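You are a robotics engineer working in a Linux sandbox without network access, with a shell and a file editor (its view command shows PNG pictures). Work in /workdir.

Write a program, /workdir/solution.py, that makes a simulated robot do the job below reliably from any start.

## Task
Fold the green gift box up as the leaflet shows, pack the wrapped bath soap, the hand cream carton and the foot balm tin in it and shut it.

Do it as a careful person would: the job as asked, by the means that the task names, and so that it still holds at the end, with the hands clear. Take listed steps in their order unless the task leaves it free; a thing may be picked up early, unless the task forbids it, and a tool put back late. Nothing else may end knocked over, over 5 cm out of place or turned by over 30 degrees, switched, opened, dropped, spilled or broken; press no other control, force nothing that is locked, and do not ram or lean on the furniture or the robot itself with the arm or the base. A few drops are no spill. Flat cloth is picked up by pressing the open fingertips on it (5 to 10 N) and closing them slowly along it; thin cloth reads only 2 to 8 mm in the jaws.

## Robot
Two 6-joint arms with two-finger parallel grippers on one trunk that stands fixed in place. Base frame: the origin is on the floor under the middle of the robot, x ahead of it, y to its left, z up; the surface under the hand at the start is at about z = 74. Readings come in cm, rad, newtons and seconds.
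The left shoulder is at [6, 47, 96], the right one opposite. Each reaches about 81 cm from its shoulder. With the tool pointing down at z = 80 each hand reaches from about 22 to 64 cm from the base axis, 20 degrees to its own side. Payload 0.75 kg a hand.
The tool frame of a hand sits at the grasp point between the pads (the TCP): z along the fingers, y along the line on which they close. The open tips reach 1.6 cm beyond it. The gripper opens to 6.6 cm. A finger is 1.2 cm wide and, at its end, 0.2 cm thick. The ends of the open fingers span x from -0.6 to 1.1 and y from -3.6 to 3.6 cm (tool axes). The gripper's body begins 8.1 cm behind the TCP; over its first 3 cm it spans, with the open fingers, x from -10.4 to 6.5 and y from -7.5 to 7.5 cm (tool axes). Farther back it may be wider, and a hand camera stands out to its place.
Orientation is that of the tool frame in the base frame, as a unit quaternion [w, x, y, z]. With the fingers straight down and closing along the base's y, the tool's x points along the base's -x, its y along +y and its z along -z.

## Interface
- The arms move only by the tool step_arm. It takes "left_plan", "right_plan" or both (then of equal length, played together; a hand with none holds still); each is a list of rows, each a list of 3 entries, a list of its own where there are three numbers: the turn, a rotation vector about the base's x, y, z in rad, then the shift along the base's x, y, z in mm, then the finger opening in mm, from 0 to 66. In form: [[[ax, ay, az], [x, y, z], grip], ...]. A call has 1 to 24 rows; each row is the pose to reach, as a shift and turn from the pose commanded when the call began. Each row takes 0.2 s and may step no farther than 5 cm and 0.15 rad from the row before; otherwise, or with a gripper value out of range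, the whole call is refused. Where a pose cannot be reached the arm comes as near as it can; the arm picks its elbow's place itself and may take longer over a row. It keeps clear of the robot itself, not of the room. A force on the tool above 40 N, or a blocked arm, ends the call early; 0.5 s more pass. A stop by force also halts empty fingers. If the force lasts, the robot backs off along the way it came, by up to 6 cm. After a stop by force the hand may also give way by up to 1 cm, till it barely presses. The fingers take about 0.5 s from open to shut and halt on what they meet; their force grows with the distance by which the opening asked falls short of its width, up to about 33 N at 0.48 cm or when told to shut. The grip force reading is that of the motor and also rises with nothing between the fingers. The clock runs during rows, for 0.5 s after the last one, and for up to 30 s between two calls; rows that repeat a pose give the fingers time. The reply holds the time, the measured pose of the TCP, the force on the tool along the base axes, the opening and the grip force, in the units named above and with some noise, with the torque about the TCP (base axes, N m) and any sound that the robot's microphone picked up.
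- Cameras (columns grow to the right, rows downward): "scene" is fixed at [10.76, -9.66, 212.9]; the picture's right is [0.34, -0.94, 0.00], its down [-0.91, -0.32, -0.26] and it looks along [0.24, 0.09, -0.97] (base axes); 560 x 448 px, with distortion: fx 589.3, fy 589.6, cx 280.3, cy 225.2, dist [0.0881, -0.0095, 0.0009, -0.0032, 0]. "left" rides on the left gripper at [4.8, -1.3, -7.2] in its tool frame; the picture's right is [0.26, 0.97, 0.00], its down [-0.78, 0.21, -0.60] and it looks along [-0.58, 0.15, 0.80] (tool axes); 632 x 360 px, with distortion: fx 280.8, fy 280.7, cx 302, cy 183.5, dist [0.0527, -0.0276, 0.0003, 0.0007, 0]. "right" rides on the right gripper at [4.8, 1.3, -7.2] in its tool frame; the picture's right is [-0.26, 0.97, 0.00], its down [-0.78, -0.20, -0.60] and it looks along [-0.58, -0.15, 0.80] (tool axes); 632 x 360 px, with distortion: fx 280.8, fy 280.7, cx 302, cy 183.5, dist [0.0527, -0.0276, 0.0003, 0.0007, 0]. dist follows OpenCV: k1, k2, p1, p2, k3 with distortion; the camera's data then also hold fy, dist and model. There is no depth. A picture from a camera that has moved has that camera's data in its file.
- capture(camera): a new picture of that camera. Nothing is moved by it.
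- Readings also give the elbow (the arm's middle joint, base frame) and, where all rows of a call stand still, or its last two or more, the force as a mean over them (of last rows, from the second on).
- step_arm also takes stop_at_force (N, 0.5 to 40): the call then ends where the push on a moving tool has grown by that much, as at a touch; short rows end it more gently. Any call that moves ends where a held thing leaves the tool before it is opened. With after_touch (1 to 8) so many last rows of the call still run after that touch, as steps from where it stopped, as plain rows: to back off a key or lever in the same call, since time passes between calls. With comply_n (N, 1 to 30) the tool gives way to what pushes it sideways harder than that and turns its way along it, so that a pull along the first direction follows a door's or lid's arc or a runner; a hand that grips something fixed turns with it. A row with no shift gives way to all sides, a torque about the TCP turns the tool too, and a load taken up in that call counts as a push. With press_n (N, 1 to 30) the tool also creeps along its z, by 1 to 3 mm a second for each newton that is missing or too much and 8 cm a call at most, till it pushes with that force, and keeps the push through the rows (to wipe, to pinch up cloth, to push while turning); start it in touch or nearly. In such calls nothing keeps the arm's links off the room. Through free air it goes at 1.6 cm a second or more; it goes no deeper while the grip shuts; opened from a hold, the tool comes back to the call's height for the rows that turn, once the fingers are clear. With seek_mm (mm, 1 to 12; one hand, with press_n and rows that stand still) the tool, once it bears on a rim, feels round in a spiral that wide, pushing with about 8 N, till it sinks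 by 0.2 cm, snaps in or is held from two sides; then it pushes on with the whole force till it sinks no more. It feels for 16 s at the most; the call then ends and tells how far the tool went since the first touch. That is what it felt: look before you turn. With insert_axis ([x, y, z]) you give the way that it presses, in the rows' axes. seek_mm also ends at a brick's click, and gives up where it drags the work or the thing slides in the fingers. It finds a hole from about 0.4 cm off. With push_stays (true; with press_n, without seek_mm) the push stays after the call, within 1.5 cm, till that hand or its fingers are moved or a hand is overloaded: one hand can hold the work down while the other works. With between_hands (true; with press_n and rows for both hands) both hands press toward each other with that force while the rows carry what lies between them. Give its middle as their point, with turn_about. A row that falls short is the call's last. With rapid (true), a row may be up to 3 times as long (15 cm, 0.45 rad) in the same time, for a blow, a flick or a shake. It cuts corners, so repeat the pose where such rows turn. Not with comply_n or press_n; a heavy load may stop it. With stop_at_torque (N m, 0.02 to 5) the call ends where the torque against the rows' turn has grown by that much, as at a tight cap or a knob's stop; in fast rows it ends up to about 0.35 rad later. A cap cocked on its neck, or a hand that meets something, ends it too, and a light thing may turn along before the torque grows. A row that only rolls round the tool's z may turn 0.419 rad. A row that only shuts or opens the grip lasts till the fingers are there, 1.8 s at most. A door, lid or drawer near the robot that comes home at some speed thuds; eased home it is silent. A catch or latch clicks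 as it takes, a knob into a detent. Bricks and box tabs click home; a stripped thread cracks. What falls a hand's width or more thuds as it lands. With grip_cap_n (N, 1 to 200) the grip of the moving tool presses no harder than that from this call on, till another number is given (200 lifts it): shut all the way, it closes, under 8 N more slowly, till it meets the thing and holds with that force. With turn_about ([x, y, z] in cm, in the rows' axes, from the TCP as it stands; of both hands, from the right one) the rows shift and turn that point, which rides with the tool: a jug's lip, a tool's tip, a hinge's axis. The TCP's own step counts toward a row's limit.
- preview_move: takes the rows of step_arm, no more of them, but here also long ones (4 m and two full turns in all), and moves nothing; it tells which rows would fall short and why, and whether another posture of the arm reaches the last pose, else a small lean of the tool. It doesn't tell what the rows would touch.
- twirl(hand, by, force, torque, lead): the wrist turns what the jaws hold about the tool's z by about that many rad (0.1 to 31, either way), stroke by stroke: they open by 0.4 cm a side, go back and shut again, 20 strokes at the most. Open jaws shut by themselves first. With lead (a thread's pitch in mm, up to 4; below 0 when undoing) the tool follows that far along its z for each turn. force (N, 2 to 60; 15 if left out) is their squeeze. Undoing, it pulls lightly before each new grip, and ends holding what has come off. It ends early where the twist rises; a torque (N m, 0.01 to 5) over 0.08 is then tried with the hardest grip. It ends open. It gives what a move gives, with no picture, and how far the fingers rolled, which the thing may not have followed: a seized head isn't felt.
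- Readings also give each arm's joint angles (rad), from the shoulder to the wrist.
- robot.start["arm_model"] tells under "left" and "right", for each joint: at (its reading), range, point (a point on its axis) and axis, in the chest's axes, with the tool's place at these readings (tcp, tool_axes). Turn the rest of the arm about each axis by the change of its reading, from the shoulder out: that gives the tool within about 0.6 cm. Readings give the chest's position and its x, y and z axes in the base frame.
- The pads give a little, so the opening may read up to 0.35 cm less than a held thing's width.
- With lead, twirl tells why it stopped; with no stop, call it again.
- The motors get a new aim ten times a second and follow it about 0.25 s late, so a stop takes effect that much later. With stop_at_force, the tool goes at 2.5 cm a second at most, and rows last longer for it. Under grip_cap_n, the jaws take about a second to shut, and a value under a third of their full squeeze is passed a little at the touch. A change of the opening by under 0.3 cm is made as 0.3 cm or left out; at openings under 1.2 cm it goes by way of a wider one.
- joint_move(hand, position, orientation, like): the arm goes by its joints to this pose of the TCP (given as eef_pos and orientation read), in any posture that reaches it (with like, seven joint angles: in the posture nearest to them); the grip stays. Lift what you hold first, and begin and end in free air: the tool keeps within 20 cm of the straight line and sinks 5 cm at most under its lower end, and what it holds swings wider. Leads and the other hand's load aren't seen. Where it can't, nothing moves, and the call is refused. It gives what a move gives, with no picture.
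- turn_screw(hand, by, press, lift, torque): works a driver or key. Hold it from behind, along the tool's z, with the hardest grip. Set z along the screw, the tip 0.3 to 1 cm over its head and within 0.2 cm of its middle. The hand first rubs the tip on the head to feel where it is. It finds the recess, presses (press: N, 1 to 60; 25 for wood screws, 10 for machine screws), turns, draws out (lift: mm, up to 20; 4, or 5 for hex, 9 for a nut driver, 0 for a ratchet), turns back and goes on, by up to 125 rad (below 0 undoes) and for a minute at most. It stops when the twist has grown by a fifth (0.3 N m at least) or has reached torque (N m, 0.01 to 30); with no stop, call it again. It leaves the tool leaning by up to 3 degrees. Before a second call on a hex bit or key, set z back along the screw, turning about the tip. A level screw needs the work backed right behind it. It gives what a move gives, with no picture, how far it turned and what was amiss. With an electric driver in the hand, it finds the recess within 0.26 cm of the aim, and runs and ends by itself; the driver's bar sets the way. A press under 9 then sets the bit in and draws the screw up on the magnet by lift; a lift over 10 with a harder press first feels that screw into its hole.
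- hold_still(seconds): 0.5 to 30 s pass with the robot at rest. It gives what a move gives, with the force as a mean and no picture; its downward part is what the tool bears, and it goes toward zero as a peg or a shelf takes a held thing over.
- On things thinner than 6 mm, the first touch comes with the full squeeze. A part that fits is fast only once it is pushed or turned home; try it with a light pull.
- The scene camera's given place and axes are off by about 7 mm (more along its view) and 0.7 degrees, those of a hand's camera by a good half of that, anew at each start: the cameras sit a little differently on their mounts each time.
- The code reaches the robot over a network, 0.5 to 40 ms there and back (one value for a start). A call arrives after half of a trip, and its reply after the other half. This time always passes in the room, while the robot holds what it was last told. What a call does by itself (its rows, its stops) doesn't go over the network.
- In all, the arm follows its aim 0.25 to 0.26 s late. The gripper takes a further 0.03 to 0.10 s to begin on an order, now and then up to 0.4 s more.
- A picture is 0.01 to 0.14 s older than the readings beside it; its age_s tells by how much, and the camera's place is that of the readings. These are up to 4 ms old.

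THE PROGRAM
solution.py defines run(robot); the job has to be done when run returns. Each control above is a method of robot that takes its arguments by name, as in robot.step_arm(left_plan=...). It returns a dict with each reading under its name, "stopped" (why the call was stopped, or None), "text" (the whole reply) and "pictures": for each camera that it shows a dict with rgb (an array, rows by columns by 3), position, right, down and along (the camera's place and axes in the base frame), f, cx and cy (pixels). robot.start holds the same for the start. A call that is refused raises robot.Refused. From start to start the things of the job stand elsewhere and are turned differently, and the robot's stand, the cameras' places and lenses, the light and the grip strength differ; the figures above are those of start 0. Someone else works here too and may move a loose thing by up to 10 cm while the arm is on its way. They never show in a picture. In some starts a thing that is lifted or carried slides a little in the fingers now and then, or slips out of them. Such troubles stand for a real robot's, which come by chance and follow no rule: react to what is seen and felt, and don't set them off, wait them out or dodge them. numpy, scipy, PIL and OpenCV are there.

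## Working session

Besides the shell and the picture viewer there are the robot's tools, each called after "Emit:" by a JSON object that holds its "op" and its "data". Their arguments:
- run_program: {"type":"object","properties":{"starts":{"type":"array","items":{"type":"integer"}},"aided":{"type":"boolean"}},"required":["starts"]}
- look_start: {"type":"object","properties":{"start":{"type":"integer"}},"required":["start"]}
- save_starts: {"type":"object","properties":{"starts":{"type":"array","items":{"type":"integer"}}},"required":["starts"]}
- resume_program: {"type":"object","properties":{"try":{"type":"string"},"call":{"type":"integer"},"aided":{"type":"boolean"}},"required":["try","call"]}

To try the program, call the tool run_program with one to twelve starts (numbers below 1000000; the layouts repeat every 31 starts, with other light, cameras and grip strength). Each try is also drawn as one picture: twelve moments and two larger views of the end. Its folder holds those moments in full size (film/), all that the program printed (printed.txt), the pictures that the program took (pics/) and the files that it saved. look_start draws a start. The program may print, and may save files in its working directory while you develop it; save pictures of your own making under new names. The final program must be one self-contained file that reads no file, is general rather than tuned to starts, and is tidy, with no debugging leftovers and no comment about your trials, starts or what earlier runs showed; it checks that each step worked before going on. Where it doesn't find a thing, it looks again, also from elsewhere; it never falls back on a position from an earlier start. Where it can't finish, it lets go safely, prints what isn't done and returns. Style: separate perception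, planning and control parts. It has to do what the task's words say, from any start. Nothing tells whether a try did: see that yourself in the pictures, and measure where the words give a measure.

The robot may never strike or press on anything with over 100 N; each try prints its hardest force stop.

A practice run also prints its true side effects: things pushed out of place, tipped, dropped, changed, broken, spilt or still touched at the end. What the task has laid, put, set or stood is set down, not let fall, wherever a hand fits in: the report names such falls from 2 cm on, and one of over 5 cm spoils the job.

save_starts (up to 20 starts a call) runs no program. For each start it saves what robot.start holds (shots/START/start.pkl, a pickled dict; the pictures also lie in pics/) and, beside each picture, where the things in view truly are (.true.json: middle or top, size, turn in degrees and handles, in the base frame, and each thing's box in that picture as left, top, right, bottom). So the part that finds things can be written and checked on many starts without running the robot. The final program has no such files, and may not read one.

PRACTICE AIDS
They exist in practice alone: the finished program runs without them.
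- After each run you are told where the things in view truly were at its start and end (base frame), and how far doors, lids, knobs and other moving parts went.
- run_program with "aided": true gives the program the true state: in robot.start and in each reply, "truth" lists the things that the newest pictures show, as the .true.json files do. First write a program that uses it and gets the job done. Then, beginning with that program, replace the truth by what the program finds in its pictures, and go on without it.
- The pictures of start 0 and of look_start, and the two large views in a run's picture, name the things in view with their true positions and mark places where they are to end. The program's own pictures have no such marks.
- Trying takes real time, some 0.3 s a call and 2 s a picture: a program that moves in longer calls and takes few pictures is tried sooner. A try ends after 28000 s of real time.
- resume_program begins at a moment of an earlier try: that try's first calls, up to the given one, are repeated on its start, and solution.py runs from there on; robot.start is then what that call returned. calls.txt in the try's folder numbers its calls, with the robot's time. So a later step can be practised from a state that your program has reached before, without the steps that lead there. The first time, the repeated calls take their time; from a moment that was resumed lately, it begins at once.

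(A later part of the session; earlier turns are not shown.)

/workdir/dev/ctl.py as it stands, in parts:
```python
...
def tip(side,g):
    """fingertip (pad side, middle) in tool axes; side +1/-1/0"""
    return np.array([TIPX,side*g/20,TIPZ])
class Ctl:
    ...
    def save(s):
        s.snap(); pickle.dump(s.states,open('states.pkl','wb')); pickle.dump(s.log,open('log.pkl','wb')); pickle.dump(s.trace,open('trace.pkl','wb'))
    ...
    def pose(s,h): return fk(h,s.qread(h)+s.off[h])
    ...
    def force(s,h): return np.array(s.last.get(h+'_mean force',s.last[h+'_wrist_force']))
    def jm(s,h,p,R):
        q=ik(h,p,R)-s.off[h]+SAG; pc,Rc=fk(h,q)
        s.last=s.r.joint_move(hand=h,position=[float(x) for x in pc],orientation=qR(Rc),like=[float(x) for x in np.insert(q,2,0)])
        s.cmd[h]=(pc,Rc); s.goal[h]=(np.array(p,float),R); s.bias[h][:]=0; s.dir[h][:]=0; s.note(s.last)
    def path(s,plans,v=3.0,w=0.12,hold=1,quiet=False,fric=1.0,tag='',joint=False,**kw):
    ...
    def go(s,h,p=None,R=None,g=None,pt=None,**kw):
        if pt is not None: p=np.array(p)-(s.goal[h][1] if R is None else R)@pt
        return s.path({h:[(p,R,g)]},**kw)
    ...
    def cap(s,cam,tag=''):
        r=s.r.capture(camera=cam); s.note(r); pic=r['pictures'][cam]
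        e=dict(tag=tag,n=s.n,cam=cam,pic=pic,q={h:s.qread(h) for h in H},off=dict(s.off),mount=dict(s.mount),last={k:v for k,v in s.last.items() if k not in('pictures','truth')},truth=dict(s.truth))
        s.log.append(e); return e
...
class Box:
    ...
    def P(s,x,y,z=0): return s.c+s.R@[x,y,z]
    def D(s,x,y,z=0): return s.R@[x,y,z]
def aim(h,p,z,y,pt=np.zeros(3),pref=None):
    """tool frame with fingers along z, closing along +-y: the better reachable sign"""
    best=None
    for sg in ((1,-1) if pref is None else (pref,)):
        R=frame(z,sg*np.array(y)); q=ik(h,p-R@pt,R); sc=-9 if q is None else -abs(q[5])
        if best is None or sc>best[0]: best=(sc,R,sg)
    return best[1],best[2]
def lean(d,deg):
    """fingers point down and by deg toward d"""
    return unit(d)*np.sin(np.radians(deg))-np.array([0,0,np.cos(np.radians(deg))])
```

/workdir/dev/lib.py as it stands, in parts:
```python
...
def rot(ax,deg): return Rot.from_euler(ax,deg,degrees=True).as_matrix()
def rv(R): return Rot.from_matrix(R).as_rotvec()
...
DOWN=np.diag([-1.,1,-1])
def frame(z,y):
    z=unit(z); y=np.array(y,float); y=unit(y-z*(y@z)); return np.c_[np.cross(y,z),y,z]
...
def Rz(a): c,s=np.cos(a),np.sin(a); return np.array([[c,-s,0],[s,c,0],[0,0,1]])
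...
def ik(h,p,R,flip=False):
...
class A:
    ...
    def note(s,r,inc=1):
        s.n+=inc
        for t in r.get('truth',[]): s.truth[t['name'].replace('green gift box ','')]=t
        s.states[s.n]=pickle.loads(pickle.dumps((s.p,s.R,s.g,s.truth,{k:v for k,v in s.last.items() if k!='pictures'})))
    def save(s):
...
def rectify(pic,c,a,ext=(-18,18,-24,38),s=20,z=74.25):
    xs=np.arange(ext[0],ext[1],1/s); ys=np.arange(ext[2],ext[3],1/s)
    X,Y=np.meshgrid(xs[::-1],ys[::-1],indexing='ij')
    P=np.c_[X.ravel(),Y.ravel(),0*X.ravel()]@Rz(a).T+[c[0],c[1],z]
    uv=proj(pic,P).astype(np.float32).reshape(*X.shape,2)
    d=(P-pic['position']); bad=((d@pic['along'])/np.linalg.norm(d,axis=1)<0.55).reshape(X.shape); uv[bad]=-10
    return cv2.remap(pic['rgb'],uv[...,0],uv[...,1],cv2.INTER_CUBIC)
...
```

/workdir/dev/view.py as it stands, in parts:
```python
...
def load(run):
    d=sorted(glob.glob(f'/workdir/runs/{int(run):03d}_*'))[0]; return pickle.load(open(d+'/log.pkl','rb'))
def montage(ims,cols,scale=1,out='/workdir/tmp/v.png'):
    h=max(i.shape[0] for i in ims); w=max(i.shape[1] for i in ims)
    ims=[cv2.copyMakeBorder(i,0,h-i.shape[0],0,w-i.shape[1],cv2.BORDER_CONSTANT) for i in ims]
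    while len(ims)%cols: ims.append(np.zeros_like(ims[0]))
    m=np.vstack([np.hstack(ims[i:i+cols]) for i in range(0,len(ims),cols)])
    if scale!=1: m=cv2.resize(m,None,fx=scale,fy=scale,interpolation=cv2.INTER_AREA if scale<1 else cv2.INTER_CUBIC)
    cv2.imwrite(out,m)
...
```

Emit:
{"op": "resume_program", "data": {"try": "020_start22", "call": 128, "aided": true}}

```text
start 22: the program ran to its end; ended at 302 s after 69 calls; force stops 0; side effects: none; picture: runs/021_start22/film.png
truly, at the start (base frame, cm): green gift box middle [35.9, 11.6, 74.1], turned -7.0 degrees; wrapped bath soap middle [56.9, -2.6, 75.1], turned 55.0 degrees; green gift box inside top [35.9, 11.8, 74.3], turned -7.0 degrees; hand cream carton middle [31.1, -14.1, 75.1], turned -154.0 degrees; foot balm tin middle [44.8, -19.7, 75.1], turned -39.0 degrees; green gift box left side middle [23.7, 13.1, 74.1], turned to 0.0 degrees (shut 90.0, open 0.0); green gift box back wall middle [37.2, 22.9, 74.1], turned to -0.0 degrees (shut 90.0, open 0.0); green gift box front wall middle [34.6, 0.4, 74.1], turned to -0.0 degrees (shut 90.0, open 0.0); green gift box left back ear middle [25.0, 24.2, 74.1], turned to 0.0 degrees (shut 90.0, open 0.0); green gift box left front ear middle [22.4, 1.9, 74.1], turned to -0.0 degrees (shut 90.0, open 0.0); green gift box right side middle [48.1, 10.2, 74.1], turned to 0.0 degrees (shut 90.0, open 0.0); green gift box wall top middle [34.2, -2.6, 74.1], turned to -0.0 degrees (shut 90.0, open 0.0); green gift box inner wall middle [33.9, -5.5, 74.1], turned to -0.0 degrees (shut 90.0, open 0.0); green gift box right back ear middle [49.5, 21.3, 74.1], turned to 0.0 degrees (shut 90.0, open 0.0); green gift box right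 front ear middle [46.8, -1.0, 74.1], turned to -0.0 degrees (shut 90.0, open 0.0); green gift box lid middle [38.5, 33.6, 74.1], turned to 0.0 degrees (shut 90.0, open 0.0)
truly, at the end (base frame, cm): green gift box middle [32.7, 12.3, 74.2], turned 0.0 degrees; wrapped bath soap middle [56.9, -2.6, 75.1], turned 55.0 degrees; green gift box inside top [32.7, 12.5, 74.3], turned 0.0 degrees; hand cream carton middle [31.1, -14.1, 75.1], turned -154.0 degrees; foot balm tin middle [44.8, -19.7, 75.1], turned -39.0 degrees; green gift box right side middle [43.1, 12.3, 76.7], turned to 75.2 degrees (shut 90.0, open 0.0); green gift box right back ear middle [43.1, 23.5, 76.7], turned to 0.2 degrees (shut 90.0, open 0.0); green gift box right front ear middle [43.0, 1.0, 76.7], turned to 0.1 degrees (shut 90.0, open 0.0); green gift box back wall middle [32.8, 23.7, 74.2], turned to -0.2 degrees (shut 90.0, open 0.0); green gift box front wall middle [32.7, 1.0, 74.2], turned to 0.3 degrees (shut 90.0, open 0.0); green gift box wall top middle [32.6, -2.0, 74.2], turned to -0.0 degrees (shut 90.0, open 0.0); green gift box right lid wing middle [44.1, 34.7, 74.2], turned to 0.2 degrees (shut 90.0, open 0.0); green gift box lid middle [32.9, 34.5, 74.1], turned to 0.2 degrees (shut 90.0, open 0.0); green gift box inner wall middle [32.6, -4.9, 74.2], turned to -0.0 degrees (shut 90.0, open 0.0); green gift box left side middle [20.4, 12.4, 74.2], turned to 0.4 degrees (shut 90.0, open 0.0); green gift box left back ear middle [20.5, 23.7, 74.2], turned to 0.2 degrees (shut 90.0, open 0.0)
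truly, parts that move: green gift box left side turns from 90 (shut) to 0 (open) degrees: 0 at the start, 0 to 0.5 on the way, 0.4 at the end; green gift box back wall turns from 90 (shut) to 0 (open) degrees: -0 at the start, -0.9 to 0.3 on the way, -0.2 at the end; green gift box front wall turns from 90 (shut) to 0 (open) degrees: -0 at the start, -0 to 0.9 on the way, 0.3 at the end; green gift box left back ear turns from 90 (shut) to 0 (open) degrees: 0 at the start, 0 to 0.3 on the way, 0.2 at the end; green gift box left front ear turns from 90 (shut) to 0 (open) degrees: -0 at the start, -0 to -0 on the way, -0 at the end; green gift box right side turns from 90 (shut) to 0 (open) degrees: 0 at the start, 0 to 127.4 on the way, 75.2 at the end; green gift box wall top turns from 90 (shut) to 0 (open) degrees: -0 at the start, -0.2 to -0 on the way, -0 at the end; green gift box inner wall turns from 90 (shut) to 0 (open) degrees: -0 at the start, -0.1 to -0 on the way, -0 at the end
, -0.05] [33.0, 12.0] -3.0
137 back 86.6 [9.38 1.  ] [9.63 1.  ] 2.5 11.4 [-3.  3.  1.] [0.0, -0.01, 0.01] [32.5, 12.2] -3.0
139 open 61.9 [6.27 1.  ] [12.84  0.99] 65.7 0.1 [ 1. -1. -0.] [0.09, -0.01, 0.0] [32.4, 12.3] -3.0
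141 up 61.9 [6.27 7.93] [12.84  7.94] 65.7 0.0 [-0. -0. -2.] [-0.07, -0.01, 0.03] [32.4, 12.3] -3.0
145 shut 88.7 [9.38 0.69] [9.6  0.69] 2.2 14.2 [-2.  1.  2.] [0.02, 0.03, 0.01] [32.6, 12.3] -3.0
148 28 114.5 [9.26 0.28] [9.48 0.4 ] 2.5 15.4 [ 1. -1.  7.] [0.34, 0.17, 0.11] [33.1, 11.9] -3.0
150 back 87.0 [9.32 0.97] [9.54 0.98] 2.2 14.7 [-3.  3.  2.] [0.04, 0.04, 0.06] [32.5, 12.2] -3.0
152 open 63.2 [6.19 0.97] [12.76  0.93] 65.7 0.1 [-0.  0.  0.] [0.01, -0.03, 0.04] [32.4, 12.3] -3.0
154 up 63.2 [6.24 7.99] [12.81  7.97] 65.7 0.0 [-0. -0. -2.] [-0.04, -0.02, -0.03] [32.4, 12.3] -3.0
158 shut 88.3 [9.37 0.78] [9.59 0.78] 2.2 11.4 [-1.  1.  2.] [-0.03, 0.05, 0.06] [32.6, 12.3] -3.0
161 28 112.8 [9.39 0.27] [9.6 0.4] 2.5 12.1 [ 2. -1.  7.] [0.45, 0.42, 0.06] [33.0, 11.9] -2.0
163 held 113.3 [9.33 0.27] [9.55 0.4 ] 2.5 12.1 [ 2. -1.  7.] [0.45, 0.42, 0.06] [33.0, 11.9] -3.0
165 back 87.5 [9.38 0.92] [9.6  0.92] 2.2 11.6 [-3.  3.  1.] [0.01, -0.01, 0.04] [32.6, 12.2] -2.0
167 open 65.2 [6.24 0.93] [12.81  0.92] 65.7 0.1 [-0.  0.  0.] [-0.01, -0.06, -0.02] [32.5, 12.3] -2.0
169 up 65.2 [6.27 7.95] [12.84  7.94] 65.7 0.1 [ 1. -0. -3.] [-0.01, -0.03, 0.02] [32.5, 12.3] -2.0
173 shut 88.8 [9.41 0.77] [9.63 0.77] 2.2 14.0 [-1. -0.  2.] [0.03, 0.11, -0.01] [32.8, 12.2] -2.0
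176 42 127.4 [9.29 0.3 ] [9.48 0.47] 2.5 15.3 [-2.  0. 16.] [0.68, 0.47, 0.43] [33.3, 11.8] -1.0
178 back 88.1 [9.38 0.98] [9.6  0.98] 2.2 14.7 [-4.  3.  1.] [-0.06, 0.02, 0.01] [32.7, 12.3] -1.0
180 open 69.4 [6.28 0.97] [12.87  0.98] 66.0 0.1 [-0. -0.  0.] [0.05, 0.03, -0.02] [32.6, 12.3] -1.0
182 up 69.4 [6.2  7.92] [12.8   7.91] 66.0 0.0 [ 0.  1. -4.] [-0.03, -0.03, 0.06] [32.6, 12.3] -1.0
186 shut 89.0 [9.41 0.8 ] [9.63 0.8 ] 2.2 18.7 [-0. -0.  2.] [-0.01, 0.12, 0.02] [32.8, 12.3] -1.0
189 42 126.5 [9.29 0.31] [9.48 0.48] 2.5 14.4 [-2.  1. 17.] [0.35, 0.73, 0.13] [33.4, 11.8] 0.0
191 held 127.1 [9.29 0.31] [9.48 0.48] 2.5 14.4 [-2.  1. 17.] [0.35, 0.73, 0.13] [33.4, 11.8] 0.0
193 back 88.1 [9.37 0.95] [9.59 0.95] 2.2 12.4 [-4.  3.  0.] [-0.05, -0.01, 0.04] [32.8, 12.3] 0.0
195 open 75.2 [6.22 0.95] [12.76  0.92] 65.4 0.1 [-1.  1.  0.] [0.05, -0.02, 0.03] [32.7, 12.3] 0.0
197 up 75.2 [6.27 7.93] [12.81  7.92] 65.4 0.0 [ 1. -2. -2.] [0.03, 0.05, 0.04] [32.7, 12.3] 0.0
```

```bash
cd /workdir; cat > solution.py <<'E'
import sys; sys.path.insert(0,'/workdir/dev')
from ctl import *
def run(robot):
  a=Ctl(robot,('021',197))
  try:
    h='left'
    b=a.truth['green gift box']; B=Box(b['centre'],np.radians(b['yaw']))
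    R,_=aim('right',B.P(-2,-3),lean(B.D(0.3,1),45),B.D(1,-0.3))
    a.go('right',B.P(-2,-3,3),R,0,pt=tip(0,0),joint=True,quiet=True)
    a.go('right',B.P(-2,-3.6,-1.5),pt=tip(0,0),v=1,tag='pin')
    R0,sg=aim(h,B.P(12,3),lean(B.D(-1,0),0),B.D(1,0)); t=tip(-sg,4)
    def st(tag):
        p,R=a.pose(h); F=a.force(h); a.cap('scene',tag); b=a.truth['green gift box']
        print(a.n,tag,a.truth['right side']['now'],(B.R.T@(p+R@t-B.c)).round(2),(B.R.T@(p-a.goal[h][0])).round(2),F.round(),b['centre'][:2],b['yaw'])
    for L in (135,150,170,170):
        a.go(h,B.P(13,5,8),R0,0,pt=t,quiet=True); a.go(h,B.P(13,5,4),pt=t,quiet=True)
        for th in list(range(75,L-1,15))+[L]:
            r=np.radians(th); a.go(h,B.P(9.65+4.2*np.cos(r)+0.15*np.sin(r),5,0.27+4.2*np.sin(r)-0.3*np.cos(r)),pt=t,v=1,quiet=True,hold=0)
            if th>=L-15: st(th)
        for th in range(L,80,-15):
            r=np.radians(th); a.go(h,B.P(9.65+4.2*np.cos(r)+0.15*np.sin(r),5,0.27+4.2*np.sin(r)-0.3*np.cos(r)),pt=t,v=2,quiet=True,hold=0)
        a.go(h,B.P(13,5,4.5),pt=t,quiet=True); st('free')
  finally: a.save()
E
```

```text
(no output)
```

Emit:
{"op": "resume_program", "data": {"try": "021_start22", "call": 197, "aided": true}}

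```text
start 22: the program ran to its end; ended at 364 s after 74 calls; force stops 0; side effects: gb box is still touched; picture: runs/022_start22/film.png
truly, at the start (base frame, cm): green gift box middle [35.9, 11.6, 74.1], turned -7.0 degrees; wrapped bath soap middle [56.9, -2.6, 75.1], turned 55.0 degrees; green gift box inside top [35.9, 11.8, 74.3], turned -7.0 degrees; hand cream carton middle [31.1, -14.1, 75.1], turned -154.0 degrees; foot balm tin middle [44.8, -19.7, 75.1], turned -39.0 degrees; green gift box left side middle [23.7, 13.1, 74.1], turned to 0.0 degrees (shut 90.0, open 0.0); green gift box back wall middle [37.2, 22.9, 74.1], turned to -0.0 degrees (shut 90.0, open 0.0); green gift box front wall middle [34.6, 0.4, 74.1], turned to -0.0 degrees (shut 90.0, open 0.0); green gift box left back ear middle [25.0, 24.2, 74.1], turned to 0.0 degrees (shut 90.0, open 0.0); green gift box left front ear middle [22.4, 1.9, 74.1], turned to -0.0 degrees (shut 90.0, open 0.0); green gift box right side middle [48.1, 10.2, 74.1], turned to 0.0 degrees (shut 90.0, open 0.0); green gift box wall top middle [34.2, -2.6, 74.1], turned to -0.0 degrees (shut 90.0, open 0.0); green gift box inner wall middle [33.9, -5.5, 74.1], turned to -0.0 degrees (shut 90.0, open 0.0); green gift box right back ear middle [49.5, 21.3, 74.1], turned to 0.0 degrees (shut 90.0, open 0.0); green gift box right front ear middle [46.8, -1.0, 74.1], turned to -0.0 degrees (shut 90.0, open 0.0); green gift box lid middle [38.5, 33.6, 74.1], turned to 0.0 degrees (shut 90.0, open 0.0)
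truly, at the end (base frame, cm): green gift box middle [32.6, 12.7, 74.1], turned 0.0 degrees; wrapped bath soap middle [56.9, -2.6, 75.1], turned 55.0 degrees; green gift box inside top [32.6, 12.8, 74.3], turned 0.0 degrees; hand cream carton middle [31.1, -14.1, 75.1], turned -154.0 degrees; foot balm tin middle [44.8, -19.7, 75.1], turned -39.0 degrees; green gift box right side middle [42.6, 12.7, 76.8], turned to 82.4 degrees (shut 90.0, open 0.0); green gift box front wall middle [32.7, 1.3, 74.2], turned to 0.1 degrees (shut 90.0, open 0.0); green gift box right back ear middle [42.7, 24.0, 76.8], turned to -3.8 degrees (shut 90.0, open 0.0); green gift box wall top middle [32.7, -1.7, 74.2], turned to -0.0 degrees (shut 90.0, open 0.0); green gift box left side middle [20.3, 12.6, 74.2], turned to 0.3 degrees (shut 90.0, open 0.0); green gift box left front ear middle [20.4, 1.3, 74.2], turned to 0.1 degrees (shut 90.0, open 0.0); green gift box inner wall middle [32.7, -4.6, 74.2], turned to -0.0 degrees (shut 90.0, open 0.0); green gift box right front ear middle [42.9, 1.5, 76.8], turned to -3.8 degrees (shut 90.0, open 0.0); green gift box back wall middle [32.5, 24.0, 74.1], turned to 0.0 degrees (shut 90.0, open 0.0); green gift box left back ear middle [20.2, 23.8, 74.2], turned to 0.2 degrees (shut 90.0, open 0.0); green gift box right lid wing middle [43.7, 35.2, 74.2], turned to 0.2 degrees (shut 90.0, open 0.0)
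truly, parts that move: green gift box left side turns from 90 (shut) to 0 (open) degrees: 0 at the start, 0 to 0.5 on the way, 0.3 at the end; green gift box back wall turns from 90 (shut) to 0 (open) degrees: -0 at the start, -0.9 to 0.2 on the way, 0 at the end; green gift box front wall turns from 90 (shut) to 0 (open) degrees: -0 at the start, -0 to 0.6 on the way, 0.1 at the end; green gift box left back ear turns from 90 (shut) to 0 (open) degrees: 0 at the start, 0 to 0.3 on the way, 0.2 at the end; green gift box left front ear turns from 90 (shut) to 0 (open) degrees: -0 at the start, -0 to 0.2 on the way, 0.1 at the end; green gift box right side turns from 90 (shut) to 0 (open) degrees: 0 at the start, 0 to 142.5 on the way, 82.4 at the end; green gift box wall top turns from 90 (shut) to 0 (open) degrees: -0 at the start, -0.1 to -0 on the way, -0 at the end; green gift box inner wall turns from 90 (shut) to 0 (open) degrees: -0 at the start, -0 to -0 on the way, -0 at the end
#199 pin r d[0.36 1.08 2.05] r[ 2.2 -0.7  0. ] F[-0. -2. 12.] g0.0/26.0  
206 120 109.8 [8.24 5.11 4.24] [0.55 0.12 0.19] [ 6. -3. -2.] [32.9, 12.6] 0.0
208 135 120.1 [7.52 5.1  3.94] [0.72 0.11 0.49] [ 5. -2.  0.] [32.9, 12.6] 0.0
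214 free 75.1 [13.02  5.    4.51] [ 0.02 -0.    0.01] [-5.  3.  2.] [32.9, 12.6] 0.0
222 135 119.7 [7.53 5.05 3.98] [0.73 0.06 0.53] [ 6. -2.  1.] [32.8, 12.6] 0.0
224 150 134.1 [6.81 5.02 3.11] [0.71 0.03 0.49] [3. 1. 4.] [32.8, 12.6] 0.0
231 free 77.2 [13.01  5.11  4.4 ] [ 0.02  0.12 -0.1 ] [-4.  3.  1.] [32.8, 12.6] 0.0
241 165 137.9 [6.88 4.85 2.65] [ 1.21 -0.11  1.02] [ 3.  1. 11.] [32.8, 12.6] 0.0
243 170 141.3 [6.84 4.83 2.39] [ 1.26 -0.14  1.11] [ 3.  1. 13.] [32.8, 12.6] 0.0
251 free 81.6 [13.07  5.11  4.48] [ 0.08  0.11 -0.02] [-4.  3.  0.] [32.7, 12.6] 0.0
261 165 138.4 [6.75 4.92 2.63] [ 1.08 -0.05  0.99] [ 2.  1. 10.] [32.7, 12.6] 0.0
263 170 140.9 [6.76 4.88 2.41] [ 1.18 -0.09  1.12] [ 2.  1. 12.] [32.7, 12.6] 0.0
271 free 82.4 [13.06  5.03  4.53] [0.07 0.03 0.03] [-5.  2.  1.] [32.6, 12.7] 0.0
```

View /workdir/runs/022_start22/film.png

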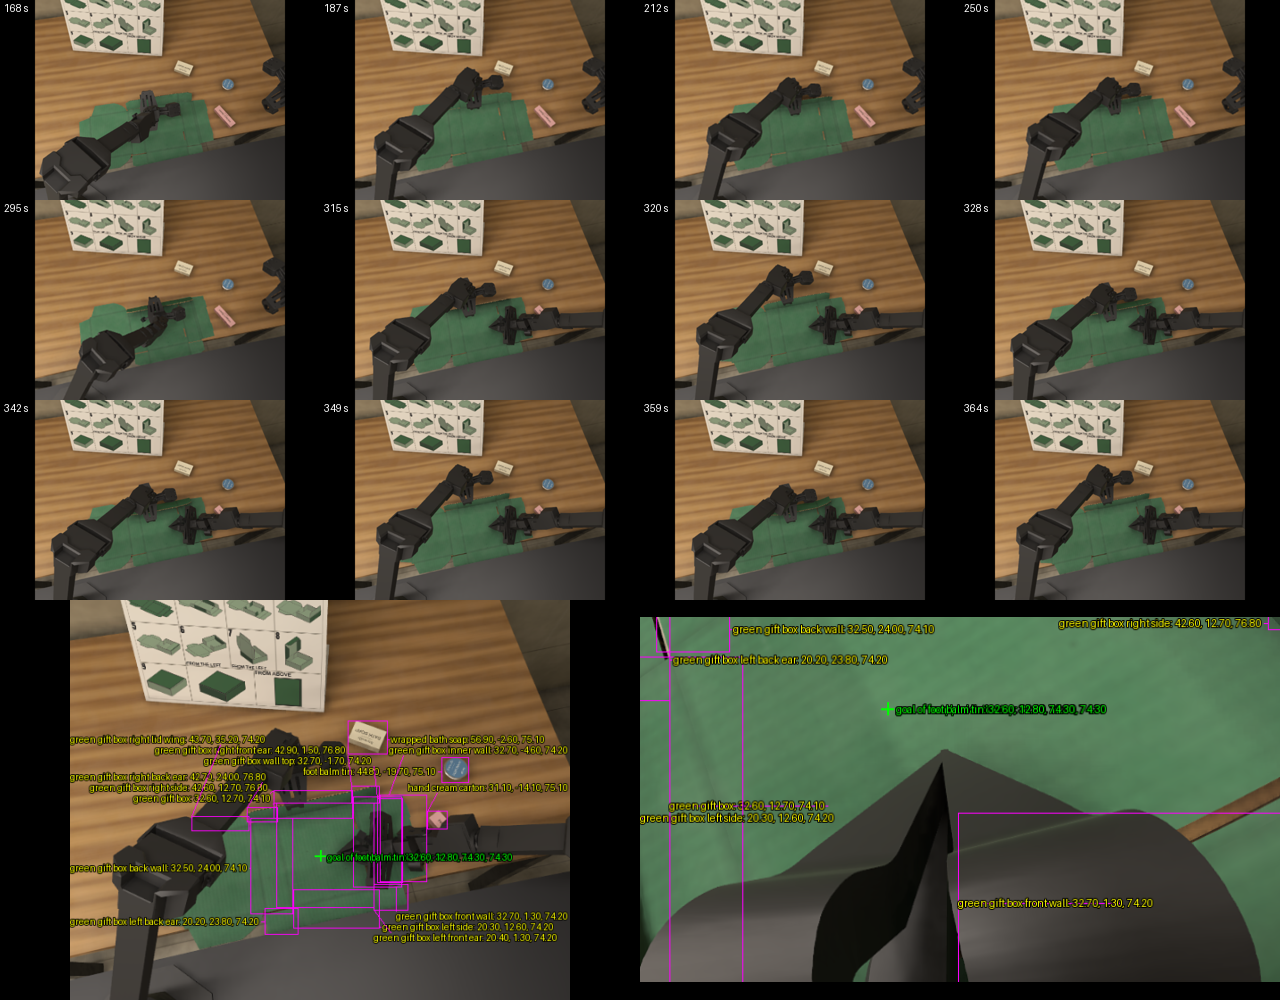

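```bash
cd /workdir; cat > solution.py <<'E'
import sys; sys.path.insert(0,'/workdir/dev')
from ctl import *
def run(robot):
  a=Ctl(robot)
  try:
    h='left'
    for y,z,yaw in [(15,76,90),(15,76,0),(15,84,0),(15,88,0),(35,76,0),(0,76,0)]:
        R=rot('z',yaw)@DOWN; rows=[[list(rv(R@a.cmd[h][1].T)),list((np.array([x,y,z])-a.cmd[h][0])*10),66] for x in range(34,10,-1)]
        r=robot.preview_move(left_plan=[[list(map(float,q[0])),list(map(float,q[1])),66] for q in rows]); a.n+=1; print(y,z,yaw,r['text'][:330])
    R=frame(lean([-1,-0.8,0],35),[0.8,-1,0]); a.jm(h,np.array([33,15,88.]),R); a.cap(h)
    R=frame(lean([0,-1,0],50),[1,0,0]); R=R if abs(ik(h,np.array([30,15,85.]),R)[5])<1.6 else R@rot('z',180); a.jm(h,np.array([30,15,85.]),R); a.cap(h); a.cap('scene')
  finally: a.save()
E
```

```text
(no output)
```

Emit:
{"op": "run_program", "data": {"starts": [8]}}

```text
start 8: the program ran to its end; ended at 6 s after 11 calls; force stops 0; side effects: none; picture: runs/023_start8/film.png
truly, at the start (base frame, cm): green gift box middle [31.1, 22.9, 74.1], turned 2.0 degrees; wrapped bath soap middle [57.0, -13.3, 75.1], turned 51.0 degrees; green gift box inside top [31.1, 23.1, 74.3], turned 2.0 degrees; hand cream carton middle [27.3, -12.6, 75.1], turned 58.0 degrees; foot balm tin middle [37.2, 0.1, 75.1], turned -174.0 degrees; green gift box inner wall middle [31.7, 5.7, 74.1], turned to -0.0 degrees (shut 90.0, open 0.0); green gift box wall top middle [31.6, 8.6, 74.1], turned to -0.0 degrees (shut 90.0, open 0.0); green gift box front wall middle [31.5, 11.6, 74.1], turned to -0.0 degrees (shut 90.0, open 0.0); green gift box right front ear middle [43.7, 12.1, 74.1], turned to -0.0 degrees (shut 90.0, open 0.0); green gift box left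 front ear middle [19.2, 11.2, 74.1], turned to -0.0 degrees (shut 90.0, open 0.0); green gift box left side middle [18.8, 22.5, 74.1], turned to 0.0 degrees (shut 90.0, open 0.0); green gift box right side middle [43.4, 23.3, 74.1], turned to 0.0 degrees (shut 90.0, open 0.0); green gift box back wall middle [30.7, 34.2, 74.1], turned to -0.0 degrees (shut 90.0, open 0.0); green gift box left back ear middle [18.4, 33.7, 74.1], turned to 0.0 degrees (shut 90.0, open 0.0); green gift box right back ear middle [43.0, 34.6, 74.1], turned to 0.0 degrees (shut 90.0, open 0.0); leaflet middle [62.9, 27.7, 87.3], turned -91.0 degrees
truly, at the end (base frame, cm): green gift box middle [31.1, 22.9, 74.1], turned 2.0 degrees; wrapped bath soap middle [57.0, -13.3, 75.1], turned 51.0 degrees; green gift box inside top [31.1, 23.1, 74.3], turned 2.0 degrees; hand cream carton middle [27.3, -12.6, 75.1], turned 58.0 degrees; foot balm tin middle [37.2, 0.1, 75.1], turned -174.0 degrees; green gift box front wall middle [31.5, 11.6, 74.1], turned to -0.0 degrees (shut 90.0, open 0.0); green gift box wall top middle [31.6, 8.6, 74.1], turned to -0.0 degrees (shut 90.0, open 0.0); green gift box inner wall middle [31.7, 5.7, 74.1], turned to -0.0 degrees (shut 90.0, open 0.0); green gift box left front ear middle [19.2, 11.2, 74.1], turned to -0.0 degrees (shut 90.0, open 0.0); green gift box left side middle [18.8, 22.5, 74.1], turned to 0.0 degrees (shut 90.0, open 0.0); green gift box right front ear middle [43.7, 12.1, 74.1], turned to -0.0 degrees (shut 90.0, open 0.0); green gift box right side middle [43.4, 23.3, 74.1], turned to 0.0 degrees (shut 90.0, open 0.0); green gift box back wall middle [30.7, 34.2, 74.1], turned to -0.0 degrees (shut 90.0, open 0.0); green gift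 box left back ear middle [18.4, 33.7, 74.1], turned to 0.0 degrees (shut 90.0, open 0.0); green gift box right back ear middle [43.0, 34.6, 74.1], turned to 0.0 degrees (shut 90.0, open 0.0); green gift box lid middle [30.3, 45.0, 74.1], turned to 0.0 degrees (shut 90.0, open 0.0)
truly, parts that move: green gift box inner wall turns from 90 (shut) to 0 (open) degrees: -0 at the start, -0 to -0 on the way, -0 at the end; green gift box wall top turns from 90 (shut) to 0 (open) degrees: -0 at the start, -0 to -0 on the way, -0 at the end; green gift box front wall turns from 90 (shut) to 0 (open) degrees: -0 at the start, -0 to -0 on the way, -0 at the end; green gift box right front ear turns from 90 (shut) to 0 (open) degrees: -0 at the start, -0 to -0 on the way, -0 at the end; green gift box left front ear turns from 90 (shut) to 0 (open) degrees: -0 at the start, -0 to -0 on the way, -0 at the end; green gift box left side turns from 90 (shut) to 0 (open) degrees: 0 at the start, 0 to 0 on the way, 0 at the end; green gift box right side turns from 90 (shut) to 0 (open) degrees: 0 at the start, 0 to 0 on the way, 0 at the end; green gift box back wall turns from 90 (shut) to 0 (open) degrees: -0 at the start, -0 to -0 on the way, -0 at the end
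15 76 90 left hand would fall short: row 11, 12, 13, 14, 15, 16, 17, 18, 19, 20, 21, 22, 23, 24 (row 11: the arm would meet the robot's body; short by 1.2 cm and 0.0 rad; no clear posture reaches the last pose from here)
15 76 0 left hand would fall short: row 12, 13, 14, 15, 16, 17, 18, 19, 20, 21, 22, 23, 24 (row 12: the arm would meet the robot's body; short by 0.8 cm and 0.0 rad; no clear posture reaches the last pose from here)
15 84 0 left hand would fall short: row 17, 18, 19, 20, 21, 22, 23, 24 (row 17: the arm would meet the robot's body; short by 0.9 cm and 0.0 rad; no clear posture reaches the last pose from here)
15 88 0 every row is in reach
35 76 0 left hand would fall short: row 12, 13, 14, 15, 16, 17, 18, 19, 20, 21, 22, 23, 24 (row 12: the arm would meet the robot's body; short by 0.8 cm and 0.0 rad; no clear posture reaches the last pose from here)
0 76 0 left hand would fall short: row 1, 2, 3, 4, 5, 6, 7, 8, 9, 10, 11, 12, 13, 14, 15, 16, 17, 18, 19, 20, 21, 22, 23, 24 (row 1: the arm would meet the other arm; short by 8.8 cm and 0.0 rad; no clear posture reaches the last pose from here)
```

```bash
cd /workdir; python3 dev/view.py 23 "[0,1,2]" 2 1
```

```text
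(no output)
```

View /workdir/tmp/v.png

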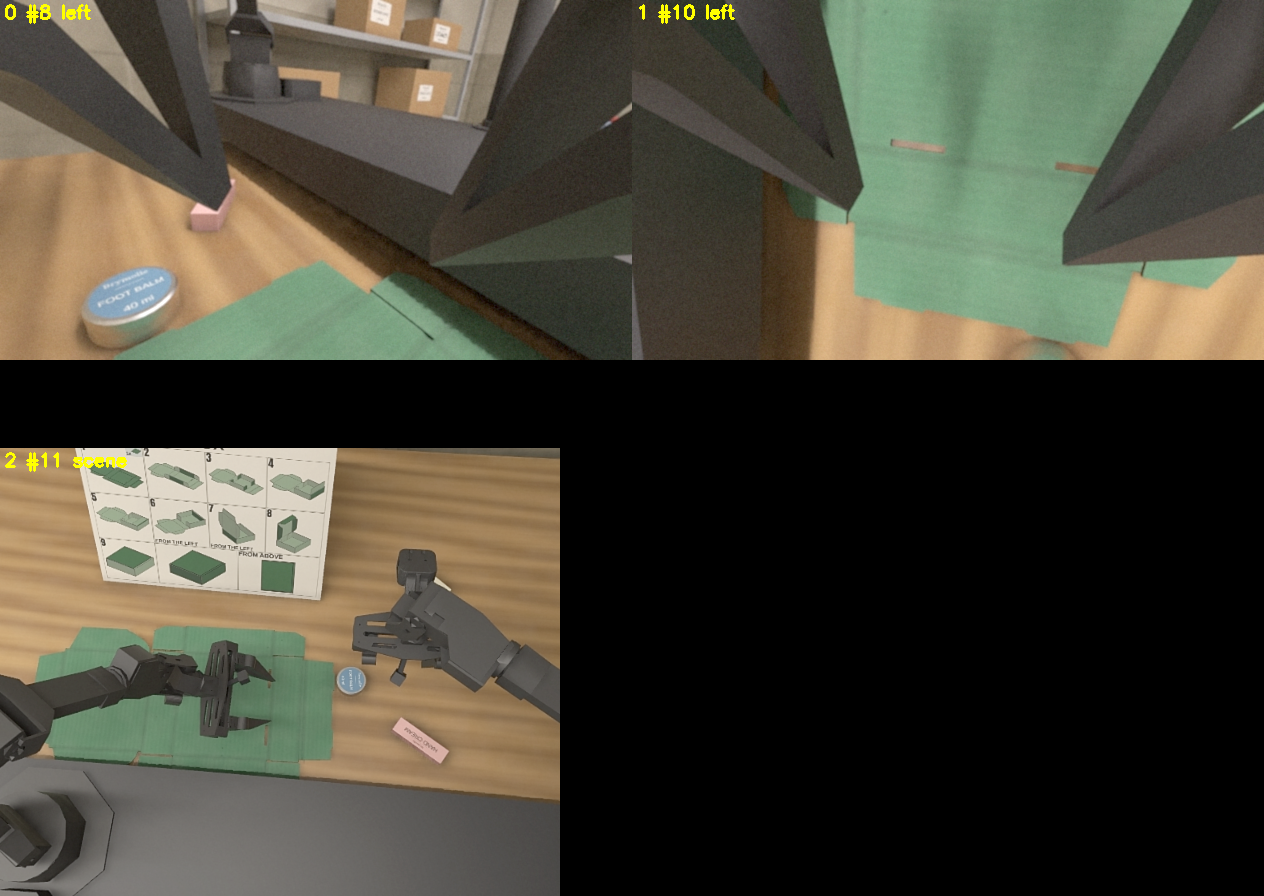

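```bash
cd /workdir; ls shots/0 shots/0/pics | head -20; python3 - <<'E'
import sys; sys.path.insert(0,'dev')
from lib import *
from view import montage
import glob
ims=[]
for n in range(31):
    s=pickle.load(open(f'shots/{n}/start.pkl','rb')); T={}
    for f in glob.glob(f'shots/{n}/**/*.true.json',recursive=True):
        d=json.load(open(f)); d=d if isinstance(d,list) else d.get('things',d)
        for t in d: T[t['name']]=t
    b=T['green gift box']; a=np.radians(b['yaw']); c=np.array(b['centre'])
    def loc(k):
        if k not in T: return '   -   '
        p=Rz(-a)@(np.array(T[k]['centre'])-c); return f"({p[0]:5.1f},{p[1]:5.1f},{(T[k]['yaw']-b['yaw']+180)%360-180:4.0f})"
    print(n,c[:2],b['yaw'],'L',loc('leaflet'),'S',loc('wrapped bath soap'),'C',loc('hand cream carton'),'T',loc('foot balm tin'))
    im=rectify(s['pictures']['scene'],[0,0],0,(0,90,-60,70),2,74)[:,:,::-1].copy()
    for y in(47,-47): cv2.circle(im,(int((70-y)*2),168),112,(255,255,0),1)
    cv2.line(im,(0,148),(260,148),(0,0,255),1); cv2.putText(im,str(n),(2,14),0,0.5,(0,255,255),1); ims.append(im)
montage(ims,6,1)
E
```

```text
shots/0:
pics
start.pkl

shots/0/pics:
000_left.json
000_left.png
000_left.true.json
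000_right.json
000_right.png
000_right.true.json
000_scene.json
000_scene.png
000_scene.true.json
0 [40.7  4.2] 21.0 L    -    S ( 11.6,-34.7,  71) C (  0.1,-27.7,   0) T ( -8.1,-33.5, -87)
1 [38.9 23.2] 32.0 L    -    S (  1.9,-41.9, 140) C (-29.2,-32.7,  90) T ( -3.0,-29.5,  80)
2 [47.3 13.9] -14.0 L    -    S ( 24.6,-21.2,-164) C (  5.5,-43.9,-165) T (  8.4,-27.7,-139)
3 [50.2 25. ] 18.0 L    -    S (-18.1,-46.2,-126) C (-23.2,-28.8, -88) T ( -7.2,-37.6,   8)
4 [42.7 12.9] 13.0 L    -    S (  5.3,-42.2,  87) C (-13.8,-35.9, -91) T (  8.5,-30.9,  92)
5 [38.   3.6] 27.0 L    -    S ( -4.4,-37.0, 161) C (-19.9,-38.1,  94) T (-10.4,-26.2,  74)
6 [40.2 26.2] 16.0 L ( 27.9, -2.5,-104) S ( -3.8,-32.1,   6) C (-19.2,-22.9, 132) T (-16.0,-35.4,  11)
7 [27.5 19.8] 26.0 L ( 33.5, -7.5,-112) S (-15.9,-29.5, -17) C ( -6.5,-25.9, -27) T (  5.1,-30.1, -86)
8 [31.1 22.9] 2.0 L ( 31.9,  3.7, -93) S ( 24.6,-37.1,  49) C ( -5.0,-35.3,  56) T (  5.3,-23.0,-176)
9 [42.3  9.1] -9.0 L    -    S ( 20.9,-32.8, -89) C (  6.2,-25.5,  16) T (  2.2,-48.0,-135)
10 [48.7 -2.7] 17.0 L    -    S (-29.4,-12.2, -33) C (-26.9, -2.4, -68) T (-18.7,-18.5, 168)
11 [44.   5.3] -17.0 L    -    S ( -1.0,-41.3,  16) C (  9.1,-25.1,-145) T ( 11.1,-42.7, -38)
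12 [43.4 11.3] 27.0 L    -    S (-10.7,-32.2,  75) C (-25.1,-26.6,-154) T (-25.2,-41.4,  87)
13 [43.3 13.4] 31.0 L    -    S (  0.9,-38.9,  53) C (-19.9,-38.6, 178) T (  4.5,-28.1, -24)
14 [34.3  4.1] -22.0 L    -    S ( 30.3,-17.9,  36) C (  9.8,-39.5, -77) T (  2.2,-32.3,-159)
15 [28.3 12. ] 22.0 L    -    S (-14.6,-29.2,  83) C ( -5.0,-26.8,  75) T (-15.9,-42.5,-160)
16 [32.6 18.7] -18.0 L    -    S ( 12.7,-25.0,-173) C    -    T ( 18.5,-37.8,  17)
17 [48.1  4.8] -13.0 L    -    S ( 10.0,-27.4,-180) C ( -1.9,-30.6,  29) T ( 17.0,-38.5, 128)
18 [45.6 15. ] 7.0 L    -    S ( -3.0,-25.8, -85) C ( -4.1,-40.9,  83) T (-10.8,-37.8,  97)
19 [48.1 10.4] -2.0 L    -    S ( 11.5,-33.0,  74) C ( -1.1,-32.9, 120) T ( 22.4,-31.2, 117)
20 [46.3 14.1] -8.0 L    -    S ( 21.2,-26.2, -66) C (  8.8,-43.1,  -8) T (-13.6,-28.2, 125)
21 [34.2 19.2] -37.0 L    -    S ( 28.2,-18.5, 121) C ( 19.6,-32.0,  12) T (  6.8,-28.2,  10)
22 [35.9 11.6] -7.0 L    -    S ( 22.6,-11.5,  62) C ( -1.6,-26.1,-147) T ( 12.6,-30.0, -32)
23 [43.6 14.6] 22.0 L    -    S ( -2.3,-26.5,-107) C (-21.1,-29.5,  23) T (-15.3,-20.8, -37)
24 [28.2 14.6] 21.0 L    -    S (-16.5,-30.1,  95) C (  8.7,-28.4,-169) T ( -2.8,-38.6,  90)
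25 [34.4 21.1] 48.0 L ( 32.3,-13.6,-101) S (-12.5,-23.9, -75) C (-16.6,-43.9,  44) T ( -1.3,-26.7,-164)
26 [43.5 16.5] 0.0 L    -    S (  5.4,-33.5,-152) C ( -8.5,-48.9,  73) T ( -5.3,-38.1,   2)
27 [43.5 11.9] 1.0 L    -    S (-15.7,-32.7, 164) C ( -6.4,-25.5,-175) T ( 11.1,-33.2, -68)
28 [36.4 15.5] 23.0 L    -    S (  0.2,-47.0, -76) C (  5.6,-28.7,  52) T (-14.1,-37.0,  23)
29 [46.4 20.2] 4.0 L    -    S ( -3.9,-31.9, -58) C (  1.9,-48.6, -98) T (-13.4,-29.7, 118)
30 [43.6 22.2] 11.0 L    -    S (  4.6,-32.3, -27) C (-20.1,-21.9,  28) T ( -9.4,-28.9,  -7)
```

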